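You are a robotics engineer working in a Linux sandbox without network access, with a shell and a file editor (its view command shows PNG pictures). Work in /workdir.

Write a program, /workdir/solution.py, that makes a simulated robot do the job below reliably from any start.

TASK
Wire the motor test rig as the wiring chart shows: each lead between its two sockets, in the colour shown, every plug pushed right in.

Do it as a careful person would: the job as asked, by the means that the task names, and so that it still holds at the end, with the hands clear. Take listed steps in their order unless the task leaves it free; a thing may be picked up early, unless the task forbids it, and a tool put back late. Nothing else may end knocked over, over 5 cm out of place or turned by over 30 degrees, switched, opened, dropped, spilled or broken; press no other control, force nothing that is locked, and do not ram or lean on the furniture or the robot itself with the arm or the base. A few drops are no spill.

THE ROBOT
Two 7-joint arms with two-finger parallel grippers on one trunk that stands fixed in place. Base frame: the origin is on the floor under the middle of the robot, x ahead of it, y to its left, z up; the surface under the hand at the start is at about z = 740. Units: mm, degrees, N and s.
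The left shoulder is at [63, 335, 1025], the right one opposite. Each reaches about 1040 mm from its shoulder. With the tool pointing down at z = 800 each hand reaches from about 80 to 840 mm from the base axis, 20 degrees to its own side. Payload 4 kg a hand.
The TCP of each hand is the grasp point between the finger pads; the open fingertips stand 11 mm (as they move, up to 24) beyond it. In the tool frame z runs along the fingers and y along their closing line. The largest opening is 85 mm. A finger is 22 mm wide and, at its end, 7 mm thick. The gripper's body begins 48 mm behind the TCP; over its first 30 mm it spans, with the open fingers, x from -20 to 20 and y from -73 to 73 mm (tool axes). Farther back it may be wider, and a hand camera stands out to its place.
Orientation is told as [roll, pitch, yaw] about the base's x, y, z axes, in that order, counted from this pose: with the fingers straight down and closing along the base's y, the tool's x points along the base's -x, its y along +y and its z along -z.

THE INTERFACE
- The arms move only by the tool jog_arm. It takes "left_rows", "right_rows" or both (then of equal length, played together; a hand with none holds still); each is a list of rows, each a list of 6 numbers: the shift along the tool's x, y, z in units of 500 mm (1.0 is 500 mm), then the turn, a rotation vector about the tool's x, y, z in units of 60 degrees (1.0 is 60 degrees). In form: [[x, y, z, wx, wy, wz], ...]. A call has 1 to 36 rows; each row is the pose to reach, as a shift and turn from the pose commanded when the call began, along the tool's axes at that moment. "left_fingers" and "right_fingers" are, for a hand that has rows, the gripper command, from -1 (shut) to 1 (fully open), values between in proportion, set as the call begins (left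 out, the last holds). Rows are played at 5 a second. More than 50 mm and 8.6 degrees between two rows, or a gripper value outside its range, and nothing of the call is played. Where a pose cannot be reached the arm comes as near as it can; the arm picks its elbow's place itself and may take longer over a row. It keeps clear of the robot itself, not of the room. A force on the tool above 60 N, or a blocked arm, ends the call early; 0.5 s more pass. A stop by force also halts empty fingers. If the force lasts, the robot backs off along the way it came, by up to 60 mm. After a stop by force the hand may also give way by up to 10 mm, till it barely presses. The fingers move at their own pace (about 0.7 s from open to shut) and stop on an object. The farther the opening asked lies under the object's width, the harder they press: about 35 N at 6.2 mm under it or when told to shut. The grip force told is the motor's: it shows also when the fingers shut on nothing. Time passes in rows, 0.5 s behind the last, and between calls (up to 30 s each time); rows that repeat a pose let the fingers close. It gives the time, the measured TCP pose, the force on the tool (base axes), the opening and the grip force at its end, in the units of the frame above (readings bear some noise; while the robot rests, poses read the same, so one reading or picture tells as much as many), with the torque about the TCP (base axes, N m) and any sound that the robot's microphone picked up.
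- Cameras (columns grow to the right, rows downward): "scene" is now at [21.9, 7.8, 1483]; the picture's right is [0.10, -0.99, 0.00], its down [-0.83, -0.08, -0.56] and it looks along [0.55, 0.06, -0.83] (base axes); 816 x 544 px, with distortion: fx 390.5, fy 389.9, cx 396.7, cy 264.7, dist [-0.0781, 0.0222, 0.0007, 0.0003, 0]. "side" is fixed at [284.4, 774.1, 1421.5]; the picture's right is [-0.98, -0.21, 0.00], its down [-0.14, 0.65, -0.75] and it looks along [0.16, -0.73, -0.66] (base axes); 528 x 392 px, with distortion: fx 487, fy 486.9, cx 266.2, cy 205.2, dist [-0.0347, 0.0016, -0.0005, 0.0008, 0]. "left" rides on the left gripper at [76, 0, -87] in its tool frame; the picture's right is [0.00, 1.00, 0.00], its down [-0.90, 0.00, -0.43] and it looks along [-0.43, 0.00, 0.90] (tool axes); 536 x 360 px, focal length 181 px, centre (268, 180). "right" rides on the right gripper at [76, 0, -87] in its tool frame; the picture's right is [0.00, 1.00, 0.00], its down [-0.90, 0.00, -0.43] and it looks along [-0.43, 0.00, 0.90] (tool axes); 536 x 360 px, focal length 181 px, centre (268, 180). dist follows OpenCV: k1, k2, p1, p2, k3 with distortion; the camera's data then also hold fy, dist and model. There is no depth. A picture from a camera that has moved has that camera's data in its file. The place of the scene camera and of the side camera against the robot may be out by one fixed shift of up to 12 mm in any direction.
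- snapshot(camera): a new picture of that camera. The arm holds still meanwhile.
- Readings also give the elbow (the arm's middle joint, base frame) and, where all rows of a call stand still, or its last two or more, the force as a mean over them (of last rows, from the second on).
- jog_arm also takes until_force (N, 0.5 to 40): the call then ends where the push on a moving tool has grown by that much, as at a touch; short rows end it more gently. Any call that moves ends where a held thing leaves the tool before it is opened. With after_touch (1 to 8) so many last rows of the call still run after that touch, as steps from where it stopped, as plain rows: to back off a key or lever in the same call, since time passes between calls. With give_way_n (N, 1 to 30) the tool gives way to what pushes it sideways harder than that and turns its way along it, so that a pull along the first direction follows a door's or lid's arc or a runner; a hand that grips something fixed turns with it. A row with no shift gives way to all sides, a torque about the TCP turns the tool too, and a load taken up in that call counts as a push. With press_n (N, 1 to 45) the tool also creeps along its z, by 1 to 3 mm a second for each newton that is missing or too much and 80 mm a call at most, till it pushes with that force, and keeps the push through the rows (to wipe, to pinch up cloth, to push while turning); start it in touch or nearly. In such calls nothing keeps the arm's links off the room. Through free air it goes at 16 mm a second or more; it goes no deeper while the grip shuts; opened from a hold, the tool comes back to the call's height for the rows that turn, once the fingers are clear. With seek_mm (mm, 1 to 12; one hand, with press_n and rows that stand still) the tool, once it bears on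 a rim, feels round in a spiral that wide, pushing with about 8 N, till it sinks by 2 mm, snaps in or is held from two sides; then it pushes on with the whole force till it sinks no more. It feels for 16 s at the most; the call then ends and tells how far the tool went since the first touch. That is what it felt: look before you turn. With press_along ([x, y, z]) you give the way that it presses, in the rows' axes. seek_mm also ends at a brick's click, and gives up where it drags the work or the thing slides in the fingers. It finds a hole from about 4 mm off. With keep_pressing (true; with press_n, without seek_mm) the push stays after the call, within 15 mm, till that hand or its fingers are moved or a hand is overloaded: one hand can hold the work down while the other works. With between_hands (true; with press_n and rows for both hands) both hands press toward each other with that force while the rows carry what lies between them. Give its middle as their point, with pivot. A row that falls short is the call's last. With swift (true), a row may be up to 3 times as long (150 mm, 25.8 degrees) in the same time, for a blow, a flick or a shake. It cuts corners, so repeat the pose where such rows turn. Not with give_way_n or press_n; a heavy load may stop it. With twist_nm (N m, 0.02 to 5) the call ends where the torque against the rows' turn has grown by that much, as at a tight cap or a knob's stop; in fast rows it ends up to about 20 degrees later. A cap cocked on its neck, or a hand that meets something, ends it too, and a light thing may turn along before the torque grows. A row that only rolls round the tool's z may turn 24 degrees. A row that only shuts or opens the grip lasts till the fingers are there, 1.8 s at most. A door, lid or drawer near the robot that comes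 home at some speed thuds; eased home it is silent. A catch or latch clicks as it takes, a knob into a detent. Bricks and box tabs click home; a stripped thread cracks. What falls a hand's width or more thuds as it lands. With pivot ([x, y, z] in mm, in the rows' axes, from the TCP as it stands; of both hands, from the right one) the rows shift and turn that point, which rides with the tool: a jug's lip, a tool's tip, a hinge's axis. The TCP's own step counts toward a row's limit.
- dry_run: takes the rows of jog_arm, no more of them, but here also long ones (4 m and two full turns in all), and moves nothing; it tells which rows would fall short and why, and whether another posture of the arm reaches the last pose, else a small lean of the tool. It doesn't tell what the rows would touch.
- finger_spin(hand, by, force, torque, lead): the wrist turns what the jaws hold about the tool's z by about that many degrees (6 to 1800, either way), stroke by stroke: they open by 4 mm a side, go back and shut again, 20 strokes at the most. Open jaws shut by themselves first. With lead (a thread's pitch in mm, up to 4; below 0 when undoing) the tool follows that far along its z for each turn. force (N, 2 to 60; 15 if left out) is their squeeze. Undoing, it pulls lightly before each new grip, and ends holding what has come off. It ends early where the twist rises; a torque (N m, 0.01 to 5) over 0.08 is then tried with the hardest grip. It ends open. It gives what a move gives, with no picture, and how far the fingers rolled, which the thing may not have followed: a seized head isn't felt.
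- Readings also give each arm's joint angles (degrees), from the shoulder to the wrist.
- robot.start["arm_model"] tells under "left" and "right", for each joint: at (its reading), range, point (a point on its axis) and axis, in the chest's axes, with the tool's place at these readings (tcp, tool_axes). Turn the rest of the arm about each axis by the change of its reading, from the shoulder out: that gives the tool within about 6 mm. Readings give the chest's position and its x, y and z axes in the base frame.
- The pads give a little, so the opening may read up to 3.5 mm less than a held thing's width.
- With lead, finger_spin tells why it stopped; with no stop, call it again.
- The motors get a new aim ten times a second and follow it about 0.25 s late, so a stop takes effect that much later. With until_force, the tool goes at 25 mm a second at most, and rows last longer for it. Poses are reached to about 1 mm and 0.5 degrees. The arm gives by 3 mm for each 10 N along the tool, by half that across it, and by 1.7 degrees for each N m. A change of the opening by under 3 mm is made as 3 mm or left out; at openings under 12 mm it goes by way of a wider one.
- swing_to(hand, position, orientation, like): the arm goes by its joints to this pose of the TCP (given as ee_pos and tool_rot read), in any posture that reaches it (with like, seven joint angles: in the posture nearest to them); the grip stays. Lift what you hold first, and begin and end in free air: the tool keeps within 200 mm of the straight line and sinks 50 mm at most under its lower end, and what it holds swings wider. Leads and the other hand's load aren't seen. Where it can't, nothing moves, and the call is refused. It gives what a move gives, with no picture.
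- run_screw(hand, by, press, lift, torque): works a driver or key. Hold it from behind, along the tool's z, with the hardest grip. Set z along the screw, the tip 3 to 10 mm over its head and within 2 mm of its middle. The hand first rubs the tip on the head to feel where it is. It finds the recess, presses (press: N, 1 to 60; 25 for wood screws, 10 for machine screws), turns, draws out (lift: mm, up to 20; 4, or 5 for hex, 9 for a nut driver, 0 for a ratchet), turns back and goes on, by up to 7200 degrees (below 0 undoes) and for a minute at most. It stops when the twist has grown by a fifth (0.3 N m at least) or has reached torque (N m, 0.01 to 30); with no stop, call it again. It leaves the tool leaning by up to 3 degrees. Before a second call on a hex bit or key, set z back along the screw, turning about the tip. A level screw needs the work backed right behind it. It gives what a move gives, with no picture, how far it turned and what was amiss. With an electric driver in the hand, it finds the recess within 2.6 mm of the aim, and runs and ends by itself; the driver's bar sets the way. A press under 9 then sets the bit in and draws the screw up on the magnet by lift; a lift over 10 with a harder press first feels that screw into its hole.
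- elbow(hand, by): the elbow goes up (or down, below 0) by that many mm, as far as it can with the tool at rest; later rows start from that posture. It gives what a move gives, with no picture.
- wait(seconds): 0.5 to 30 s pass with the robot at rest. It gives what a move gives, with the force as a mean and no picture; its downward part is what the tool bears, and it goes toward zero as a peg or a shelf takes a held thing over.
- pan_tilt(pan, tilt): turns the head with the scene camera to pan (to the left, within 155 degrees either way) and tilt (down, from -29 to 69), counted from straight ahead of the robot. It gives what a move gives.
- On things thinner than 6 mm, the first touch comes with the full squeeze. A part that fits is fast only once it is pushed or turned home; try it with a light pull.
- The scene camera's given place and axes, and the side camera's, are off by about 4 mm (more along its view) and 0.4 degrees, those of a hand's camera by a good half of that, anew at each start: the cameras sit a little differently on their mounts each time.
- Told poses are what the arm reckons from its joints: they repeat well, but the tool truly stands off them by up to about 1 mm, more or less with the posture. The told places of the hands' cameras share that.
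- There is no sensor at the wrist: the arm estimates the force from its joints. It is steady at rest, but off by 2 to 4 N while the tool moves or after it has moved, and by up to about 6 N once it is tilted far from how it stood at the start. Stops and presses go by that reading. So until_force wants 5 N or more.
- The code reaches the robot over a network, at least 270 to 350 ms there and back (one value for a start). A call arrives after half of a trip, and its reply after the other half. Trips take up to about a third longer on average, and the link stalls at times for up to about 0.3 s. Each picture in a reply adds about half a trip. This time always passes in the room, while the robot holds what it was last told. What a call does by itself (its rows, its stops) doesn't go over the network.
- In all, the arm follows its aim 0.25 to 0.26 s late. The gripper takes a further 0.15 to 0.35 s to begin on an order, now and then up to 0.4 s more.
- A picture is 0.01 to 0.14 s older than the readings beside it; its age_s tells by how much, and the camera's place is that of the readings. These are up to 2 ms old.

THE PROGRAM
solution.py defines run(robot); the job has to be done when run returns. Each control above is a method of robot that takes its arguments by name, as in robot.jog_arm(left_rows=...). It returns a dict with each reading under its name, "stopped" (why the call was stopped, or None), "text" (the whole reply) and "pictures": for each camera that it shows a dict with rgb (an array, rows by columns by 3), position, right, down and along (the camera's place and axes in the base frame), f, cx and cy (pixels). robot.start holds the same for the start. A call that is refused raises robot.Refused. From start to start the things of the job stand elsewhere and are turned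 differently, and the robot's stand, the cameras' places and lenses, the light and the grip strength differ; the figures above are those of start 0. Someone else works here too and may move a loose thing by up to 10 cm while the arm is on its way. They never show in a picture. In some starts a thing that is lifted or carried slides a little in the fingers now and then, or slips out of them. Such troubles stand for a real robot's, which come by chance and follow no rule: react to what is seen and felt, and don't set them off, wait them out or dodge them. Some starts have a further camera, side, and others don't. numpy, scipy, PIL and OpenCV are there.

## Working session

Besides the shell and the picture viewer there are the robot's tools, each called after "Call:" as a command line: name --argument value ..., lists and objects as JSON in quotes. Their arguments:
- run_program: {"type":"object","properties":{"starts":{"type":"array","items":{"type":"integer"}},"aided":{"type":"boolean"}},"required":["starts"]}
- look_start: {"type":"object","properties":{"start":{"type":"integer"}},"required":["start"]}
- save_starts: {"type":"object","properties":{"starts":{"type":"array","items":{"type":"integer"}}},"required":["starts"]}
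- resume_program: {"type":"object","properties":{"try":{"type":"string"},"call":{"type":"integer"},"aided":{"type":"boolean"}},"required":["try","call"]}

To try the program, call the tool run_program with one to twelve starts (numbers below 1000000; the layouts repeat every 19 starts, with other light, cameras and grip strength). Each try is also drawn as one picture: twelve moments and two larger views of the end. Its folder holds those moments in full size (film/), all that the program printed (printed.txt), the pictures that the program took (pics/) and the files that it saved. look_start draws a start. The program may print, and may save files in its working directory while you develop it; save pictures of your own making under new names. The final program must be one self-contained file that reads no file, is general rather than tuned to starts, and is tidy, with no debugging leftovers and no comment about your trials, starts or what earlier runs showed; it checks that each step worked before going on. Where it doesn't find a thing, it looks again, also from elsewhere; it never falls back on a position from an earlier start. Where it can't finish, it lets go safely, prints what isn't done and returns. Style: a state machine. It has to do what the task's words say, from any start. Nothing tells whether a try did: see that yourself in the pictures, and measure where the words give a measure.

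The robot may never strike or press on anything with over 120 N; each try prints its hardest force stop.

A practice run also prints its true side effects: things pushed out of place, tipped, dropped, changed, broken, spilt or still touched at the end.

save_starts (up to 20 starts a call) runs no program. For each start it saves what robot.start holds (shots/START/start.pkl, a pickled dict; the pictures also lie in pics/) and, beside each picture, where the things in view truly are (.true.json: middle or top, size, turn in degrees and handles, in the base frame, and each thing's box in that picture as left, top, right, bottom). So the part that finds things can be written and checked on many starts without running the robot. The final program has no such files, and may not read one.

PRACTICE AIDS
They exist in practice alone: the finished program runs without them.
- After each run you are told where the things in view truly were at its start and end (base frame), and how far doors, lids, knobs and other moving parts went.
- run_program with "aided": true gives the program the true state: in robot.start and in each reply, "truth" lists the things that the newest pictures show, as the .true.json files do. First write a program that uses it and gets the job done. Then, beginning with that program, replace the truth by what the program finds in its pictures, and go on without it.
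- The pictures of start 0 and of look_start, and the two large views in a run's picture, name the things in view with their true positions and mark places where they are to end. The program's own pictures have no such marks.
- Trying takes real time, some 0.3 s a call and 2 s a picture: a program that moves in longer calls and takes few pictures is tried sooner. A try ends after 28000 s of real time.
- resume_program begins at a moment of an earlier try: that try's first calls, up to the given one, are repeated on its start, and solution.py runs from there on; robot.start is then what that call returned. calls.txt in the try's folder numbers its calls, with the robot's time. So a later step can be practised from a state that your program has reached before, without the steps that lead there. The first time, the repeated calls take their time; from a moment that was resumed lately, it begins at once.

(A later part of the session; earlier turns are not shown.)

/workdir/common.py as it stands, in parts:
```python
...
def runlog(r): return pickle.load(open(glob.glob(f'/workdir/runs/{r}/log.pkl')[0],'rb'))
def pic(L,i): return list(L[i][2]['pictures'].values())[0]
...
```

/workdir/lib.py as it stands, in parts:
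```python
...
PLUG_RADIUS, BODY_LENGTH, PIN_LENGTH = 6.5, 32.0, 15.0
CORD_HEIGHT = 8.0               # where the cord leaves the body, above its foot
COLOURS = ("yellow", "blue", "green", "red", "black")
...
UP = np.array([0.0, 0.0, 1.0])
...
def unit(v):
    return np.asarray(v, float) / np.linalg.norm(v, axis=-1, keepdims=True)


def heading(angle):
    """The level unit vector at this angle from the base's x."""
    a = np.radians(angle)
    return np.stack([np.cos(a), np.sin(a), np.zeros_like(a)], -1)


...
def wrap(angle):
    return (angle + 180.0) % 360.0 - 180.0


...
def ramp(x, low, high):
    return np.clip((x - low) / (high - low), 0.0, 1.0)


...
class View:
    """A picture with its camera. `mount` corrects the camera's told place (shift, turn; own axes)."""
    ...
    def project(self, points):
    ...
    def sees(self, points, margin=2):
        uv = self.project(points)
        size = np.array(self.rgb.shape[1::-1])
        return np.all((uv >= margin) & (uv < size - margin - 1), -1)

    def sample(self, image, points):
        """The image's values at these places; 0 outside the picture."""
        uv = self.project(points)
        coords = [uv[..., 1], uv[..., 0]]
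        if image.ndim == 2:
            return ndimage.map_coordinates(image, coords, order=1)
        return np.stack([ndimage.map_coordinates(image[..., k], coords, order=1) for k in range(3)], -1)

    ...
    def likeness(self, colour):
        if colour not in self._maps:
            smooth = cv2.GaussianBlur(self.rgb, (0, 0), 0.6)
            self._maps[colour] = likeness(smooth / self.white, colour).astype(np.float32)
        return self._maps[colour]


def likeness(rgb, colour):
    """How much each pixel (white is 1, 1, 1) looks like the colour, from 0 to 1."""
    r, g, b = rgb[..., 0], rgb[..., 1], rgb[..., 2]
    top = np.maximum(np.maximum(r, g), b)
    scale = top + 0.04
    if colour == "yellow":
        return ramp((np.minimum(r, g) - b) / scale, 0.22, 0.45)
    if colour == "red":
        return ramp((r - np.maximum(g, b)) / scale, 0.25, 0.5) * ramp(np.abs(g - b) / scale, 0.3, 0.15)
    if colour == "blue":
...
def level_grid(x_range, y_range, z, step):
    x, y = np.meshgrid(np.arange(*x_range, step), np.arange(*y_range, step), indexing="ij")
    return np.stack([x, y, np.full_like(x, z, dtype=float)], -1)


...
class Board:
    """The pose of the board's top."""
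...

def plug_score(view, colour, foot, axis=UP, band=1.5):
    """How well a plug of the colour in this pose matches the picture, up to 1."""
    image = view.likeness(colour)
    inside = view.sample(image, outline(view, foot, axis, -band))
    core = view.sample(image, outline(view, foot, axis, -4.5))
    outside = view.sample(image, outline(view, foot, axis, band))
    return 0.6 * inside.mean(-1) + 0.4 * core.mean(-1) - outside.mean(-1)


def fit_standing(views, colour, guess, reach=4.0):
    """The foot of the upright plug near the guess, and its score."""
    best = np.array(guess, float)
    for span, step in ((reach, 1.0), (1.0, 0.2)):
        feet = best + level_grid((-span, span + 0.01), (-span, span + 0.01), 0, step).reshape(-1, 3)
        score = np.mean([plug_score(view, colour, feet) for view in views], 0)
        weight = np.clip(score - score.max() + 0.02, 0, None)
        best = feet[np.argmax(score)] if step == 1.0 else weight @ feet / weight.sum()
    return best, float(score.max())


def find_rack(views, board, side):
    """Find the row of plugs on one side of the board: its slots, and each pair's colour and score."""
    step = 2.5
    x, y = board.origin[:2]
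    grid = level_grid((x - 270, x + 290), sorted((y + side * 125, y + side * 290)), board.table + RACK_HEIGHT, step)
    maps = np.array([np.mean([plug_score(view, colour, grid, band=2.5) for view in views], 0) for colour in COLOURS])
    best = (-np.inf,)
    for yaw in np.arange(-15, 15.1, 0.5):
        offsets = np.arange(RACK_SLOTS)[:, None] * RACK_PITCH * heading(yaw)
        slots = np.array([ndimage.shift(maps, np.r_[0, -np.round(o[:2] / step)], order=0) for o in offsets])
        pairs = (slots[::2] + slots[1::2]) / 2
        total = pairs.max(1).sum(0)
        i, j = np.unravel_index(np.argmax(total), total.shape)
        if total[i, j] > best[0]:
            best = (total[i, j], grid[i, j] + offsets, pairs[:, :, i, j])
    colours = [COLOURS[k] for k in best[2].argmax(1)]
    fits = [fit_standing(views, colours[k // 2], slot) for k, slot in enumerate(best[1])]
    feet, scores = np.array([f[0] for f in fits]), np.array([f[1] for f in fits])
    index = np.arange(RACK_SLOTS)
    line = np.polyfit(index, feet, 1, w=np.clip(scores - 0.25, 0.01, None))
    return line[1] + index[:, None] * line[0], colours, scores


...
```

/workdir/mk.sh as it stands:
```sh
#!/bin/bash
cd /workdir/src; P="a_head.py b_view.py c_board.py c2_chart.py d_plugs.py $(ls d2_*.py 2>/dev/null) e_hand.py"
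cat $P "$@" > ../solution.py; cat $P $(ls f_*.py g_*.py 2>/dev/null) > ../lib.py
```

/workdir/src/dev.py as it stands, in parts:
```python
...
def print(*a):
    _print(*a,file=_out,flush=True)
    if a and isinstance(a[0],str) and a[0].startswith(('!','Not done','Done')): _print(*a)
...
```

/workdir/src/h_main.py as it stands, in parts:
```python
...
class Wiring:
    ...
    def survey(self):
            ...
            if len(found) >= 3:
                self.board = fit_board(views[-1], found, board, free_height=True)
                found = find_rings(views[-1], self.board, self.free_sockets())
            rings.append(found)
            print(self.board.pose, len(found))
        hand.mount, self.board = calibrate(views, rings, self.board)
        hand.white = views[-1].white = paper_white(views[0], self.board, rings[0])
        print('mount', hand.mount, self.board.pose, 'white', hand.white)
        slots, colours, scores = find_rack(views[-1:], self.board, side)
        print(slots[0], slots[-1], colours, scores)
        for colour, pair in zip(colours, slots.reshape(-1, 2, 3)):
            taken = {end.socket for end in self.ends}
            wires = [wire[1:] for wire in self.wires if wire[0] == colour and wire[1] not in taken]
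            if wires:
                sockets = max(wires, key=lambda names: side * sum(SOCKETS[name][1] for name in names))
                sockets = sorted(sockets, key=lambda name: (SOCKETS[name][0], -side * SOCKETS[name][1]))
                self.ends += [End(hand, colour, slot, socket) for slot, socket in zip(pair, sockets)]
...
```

View /workdir/v/a.png

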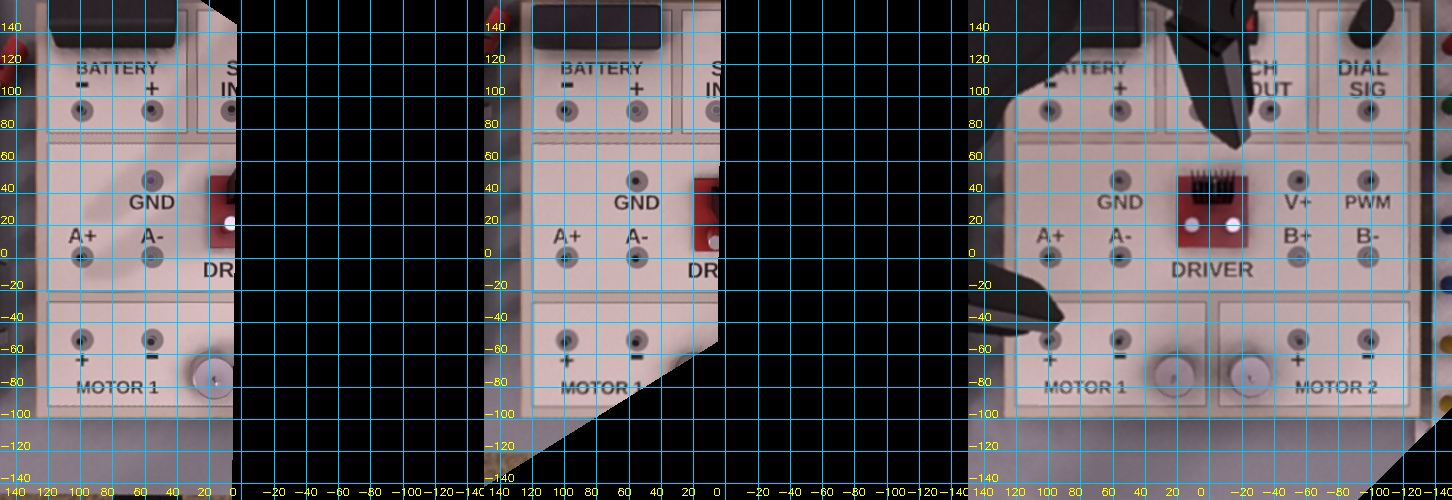

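```bash
cd /workdir && cat > src/d2_lying.py <<'E'
class Loose:
    """A plug that lies somewhere: the middle of its body, and the bearing and slope of its pin."""

    def __init__(self, x, y, z, yaw, slope=0.0):
        self.middle, self.yaw, self.slope = np.array([x, y, z], float), float(yaw), float(slope)
        self.axis = -np.cos(np.radians(slope)) * heading(yaw) - np.sin(np.radians(slope)) * UP
        self.foot = self.middle - self.axis * BODY_LENGTH / 2

    def reversed(self):
        return Loose(*self.middle, self.yaw + 180, -self.slope)


def spot_loose(views, colour, area, levels):
    """The middles of plug-sized patches of the colour on these levels, the strongest first."""
    step, spots = 2.0, []
    thick = cv2.getStructuringElement(cv2.MORPH_ELLIPSE, (5, 5))
    for level in levels:
        grid = level_grid(*area, level + PLUG_RADIUS, step)
        seen = np.array([view.shows(grid) for view in views])
        maps = np.array([cv2.morphologyEx(view.sample(view.patches(colour), grid), cv2.MORPH_OPEN, thick)
                         for view in views])
        score = ndimage.gaussian_filter((maps * seen).sum(0) / np.maximum(seen.sum(0), 2), 2.5)
        peaks = (score == ndimage.maximum_filter(score, 11)) & (score > 0.2)
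        spots += zip(score[peaks], grid[peaks])
    return [place for _, place in sorted(spots, key=lambda spot: -spot[0])]


def fit_loose(views, colour, guess):
    """The lying plug that fits the views best near the guess, and its score."""
    views = [view for view in views if view.shows(guess)]
    if len(views) < 2:
        return None, 0.0

    def scores(poses):
        slope = np.radians(poses[:, 4:])
        axes = -np.cos(slope) * heading(poses[:, 3]) - np.sin(slope) * UP
        feet = poses[:, :3] - axes * BODY_LENGTH / 2
        fits = [body_score(view, view.patches(colour), feet, axes) for view in views]
        return np.mean(fits, 0) - 0.004 * np.abs(poses[:, 2] - guess[2]) - 0.001 * np.abs(poses[:, 4])

    poses = np.array([(*place, yaw, 0) for place in guess + level_grid((-6, 7), (-6, 7), 0, 3).reshape(-1, 3)
                      for yaw in range(0, 180, 12)])
    best = poses[np.argmax(scores(poses))]
    steps = np.array(np.meshgrid(*[(-1, 0, 1)] * 5)).reshape(5, -1).T * (1, 1, 1.3, 4, 5)
    for size in (2, 2, 2, 1, 1, 1, 0.5, 0.5):
        poses = best + size * steps
        fits = scores(poses)
        weight = np.clip(fits - fits.max() + 0.01, 0, None)
        best = weight @ poses / weight.sum()
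    plug = Loose(*best)
    return max(plug, plug.reversed(), key=lambda way: pin_evidence(views, colour, way)), float(fits.max())


def pin_evidence(views, colour, plug):
    """How well the views show a brass pin, and the cord's stub, at what is taken for the plug's foot."""
    pin = plug.foot - plug.axis * np.arange(4.0, 13.1, 1.5)[:, None]
    across = heading(plug.yaw + 90)
    roll = np.radians(np.arange(-30.0, 211.0, 15.0))[:, None, None]
    spokes = np.cos(roll) * across + np.sin(roll) * np.cross(across, plug.axis)
    stub = plug.foot + CORD_HEIGHT * plug.axis + spokes * np.arange(8.0, 17.0, 2.0)[:, None]
    ridges, stubs = [], []
    for view in views:
        tones = np.sqrt(view.rgb / view.white)
        aside = unit(np.cross(plug.foot - view.position, plug.axis))
        lines = [view.sample(tones, pin + offset * aside) for offset in np.arange(-5, 5.1, 1.0)]
        brass = [line[:, :2].mean(1) - line[:, 2] for line in lines]
        ridges.append(max(np.median(brass[k] - np.maximum(brass[k - 4], brass[k + 4])) for k in (4, 5, 6)))
        stubs.append(view.sample(view.likeness(colour), stub).min(1))
    return min(np.mean(ridges) / 0.06, 1.5) + np.mean(stubs, 0).max()


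E
python - <<'E'
p='/workdir/src/b_view.py'; s=open(p).read()
s=s.replace('''    def sample(self, image, points):''','''    def shows(self, points):
        """Whether a hand camera sees the points past its nearly shut fingers."""
        u, v = np.moveaxis(self.project(points) - (self.picture["cx"], self.picture["cy"]), -1, 0)
        return self.sees(points, 12) & ((v < 8) | (np.abs(u) > 45 + 1.45 * v))

    def sample(self, image, points):''')
s=s.replace('''        return self._maps[colour]
''','''        return self._maps[colour]

    def patches(self, colour):
        """Like `likeness`, but black counts only where it is darker than what lies around it."""
        if colour != "black":
            return self.likeness(colour)
        if "dark" not in self._maps:
            grey = cv2.GaussianBlur(self.grey, (0, 0), 0.8) + 3
            around = cv2.morphologyEx(grey, cv2.MORPH_CLOSE, cv2.getStructuringElement(cv2.MORPH_ELLIPSE, (27, 27)))
            self._maps["dark"] = self.likeness(colour) * ramp(1 - grey / around, 0.12, 0.35)
        return self._maps["dark"]
''')
open(p,'w').write(s)
p='/workdir/src/d_plugs.py'; s=open(p).read()
s=s.replace('''def plug_score(view, colour, foot, axis=UP, band=1.5):
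    """How well a plug of the colour in this pose matches the picture, up to 1."""
    image = view.likeness(colour)
''','''def body_score(view, image, foot, axis=UP, band=1.5):
    """How well a plug's body in this pose matches a map of its colour, up to 1."""
''')
s=s.replace("plug_score(view, colour, feet)","body_score(view, view.likeness(colour), feet)")
s=s.replace("maps = np.array([np.mean([plug_score(view, colour, grid, band=2.5) for view in views], 0) for colour in COLOURS])","maps = np.array([body_score(view, view.likeness(colour), grid, band=2.5) for colour in COLOURS])")
s=s.replace("def find_rack(views, board, side)","def find_rack(view, board, side)").replace("fit_standing(views, colours[k // 2], slot)","fit_standing([view], colours[k // 2], slot)")
open(p,'w').write(s)
p='/workdir/src/h_main.py'; s=open(p).read()
s=s.replace("find_rack(views[-1:],","find_rack(views[-1],")
open(p,'w').write(s)
E
./mk.sh h_main.py dev.py
cat > t7.py <<'E'
from common import *
from lib import *
import re,time,sys
np.set_printoptions(suppress=True,precision=1,linewidth=200)
for r in sys.argv[1:]:
    L=runlog(r); t=open(f'runs/{r}/log.txt').read()
    M=dict(zip(('left','right'),[[np.array(x.split(),float) for x in g] for g in re.findall(r'mount \[(.*?)\] \[(.*?)\] white \[(.*?)\]',t)]))
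    for blk in t.split('===== search')[1:]:
        ids=re.findall(r'#(\d+) snapshot (\w+)',blk.split('=====')[0]); h=ids[0][1]; ids=[int(i[0]) for i in ids][:6]
        m,b,w=M[h]; B=Board(*b); V=[View(pic(L,i),m,w) for i in ids]
        T={tuple(x['centre']):x for i in ids for x in L[i][2]['truth'] if x.get('tilt',0)>40}
        name=blk.split('\n')[0].strip(); col={'A+':'yellow','MOTOR 1 -':'blue','A-':'blue','GND':'black','BATTERY -':'black'}.get(name,'red')
        t0=time.time(); x,y=B.origin[:2]
        S=spot_loose(V,col,((x-220,x+250),(y-380,y+380)),(B.table,B.origin[2]))
        F=sorted([fit_loose(V,col,s) for s in S[:8]],key=lambda f:-f[1])
        print(r,name,len(S),round(time.time()-t0,1),'TRUE',[(x['centre'],x['tilt']) for x in T.values() if x['name'].startswith(col)])
        for p,s in F[:3]:
            if p: print('    ',round(s,2),p.middle-7.5*p.axis,round(wrap(p.yaw)),round(p.slope),np.array([pin_evidence([v for v in V if v.shows(p.middle)],col,q) for q in (p,p.reversed())]))
E
python t7.py 011_start1 011_start20 011_start15 011_start34 010_start4
```

```text
011_start1 V+ 10 0.6 TRUE []
     0.78 [ 754.8 -244.   745.1] -6 -3 [2.5 0.8]
     0.69 [ 792.  -259.5  777.6] 148 -9 [0.7 0.6]
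     0.66 [649.3 -91.6 773.5] 89 6 [0.7 0.5]
011_start20 V+ 11 0.6 TRUE []
     0.78 [ 755.8 -246.2  747.8] -7 -4 [2.5 0.6]
     0.68 [ 805.9 -269.4  782.2] -32 5 [0.8 0.7]
     0.47 [ 671.8 -112.   780.8] 0 3 [0.7 0.5]
011_start15 BATTERY + 9 0.6 TRUE [([660.0, 105.0, 746.0], 90)]
     0.86 [660.3 104.2 747.7] 152 4 [2.5 0.3]
     0.71 [542.7 -44.  782.3] 179 2 [1. 1.]
     0.68 [690.7 119.6 781.1] -149 -9 [0.7 0.6]
011_start15 OUT 19 0.6 TRUE [([655.0, 104.0, 747.0], 90)]
     0.56 [ 689.4 -219.3  780.3] 171 -3 [1.  0.5]
     0.48 [662.8 -74.8 778.6] 92 3 [ 0.9 -0. ]
     0.4 [539.9 -61.7 776.9] 133 -10 [1.2 0.5]
011_start34 BATTERY + 9 0.6 TRUE [([660.0, 106.0, 746.0], 90)]
     0.85 [661.  105.8 747.6] 152 4 [2.5 0.3]
     0.72 [558.2 -43.2 782.7] 1 7 [1.  0.4]
     0.67 [704.2 129.1 783. ] 31 8 [0.7 0.7]
010_start4 A+ 5 0.4 TRUE [([629.0, 155.0, 748.0], 87), ([619.0, 100.0, 781.0], 90)]
     0.83 [616.3  99.2 778.8] 80 -12 [1.8 1. ]
     0.64 [627.3 156.9 747.5] 177 20 [1.  0.6]
     0.53 [851.   76.4 783.5] -148 36 [1.9 1.4]
010_start4 MOTOR 1 - 4 0.4 TRUE [([554.0, 63.0, 786.0], 61)]
     0.81 [541.8  52.8 791.2] -135 20 [ 1.  -0.5]
     0.42 [593.6 178.4 780.1] 82 -1 [1.  0.2]
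     0.39 [592.6 188.6 749.4] -85 26 [0.7 0.3]
010_start4 A- 6 0.5 TRUE [([555.0, 63.0, 786.0], 62), ([601.0, 65.0, 781.0], 90)]
     0.84 [553.2  63.  787.1] 44 -8 [1. 1.]
     0.8 [598.7  65.7 780.2] 39 1 [2.5 0.6]
     0.37 [498.5 147.1 745.2] -68 6 [ 0.1 -0.4]
010_start4 GND 34 0.6 TRUE [([662.0, 71.0, 783.0], 72)]
     0.61 [638.   16.1 789. ] 96 38 [ 1.  -0.2]
     0.53 [596.  161.  754.6] -1 2 [1.6 0.6]
     0.44 [659.4  68.8 780.4] -149 -10 [2.4 1.1]
010_start4 BATTERY - 31 0.6 TRUE [([654.0, 65.0, 780.0], 90), ([712.0, 100.0, 780.0], 90)]
     0.52 [652.5  64.7 779.7] -176 0 [2.5 0.6]
     0.51 [595.1 161.8 753.4] 3 -9 [1.4 0.4]
     0.45 [760.5  27.4 783.1] 85 -2 [1.  0.8]
010_start4 BATTERY + 15 0.5 TRUE [([711.0, 65.0, 785.0], 65)]
     0.8 [745.5 172.5 782.4] -146 21 [1.4 0.4]
     0.73 [723.1  70.2 787.6] 22 7 [ 1.1 -1.9]
     0.65 [765.5 185.7 748.5] -151 13 [1.2 0.3]
010_start4 IN 19 0.5 TRUE [([719.0, 62.0, 780.0], 90), ([709.0, 23.0, 781.0], 90)]
     0.83 [706.4  23.3 781. ] -164 9 [2.5 0.4]
     0.75 [716.4  61.9 781.4] -114 -6 [2.5 1.1]
     0.68 [743.9 -18.4 768.4] -63 -40 [1.1 0.5]
```

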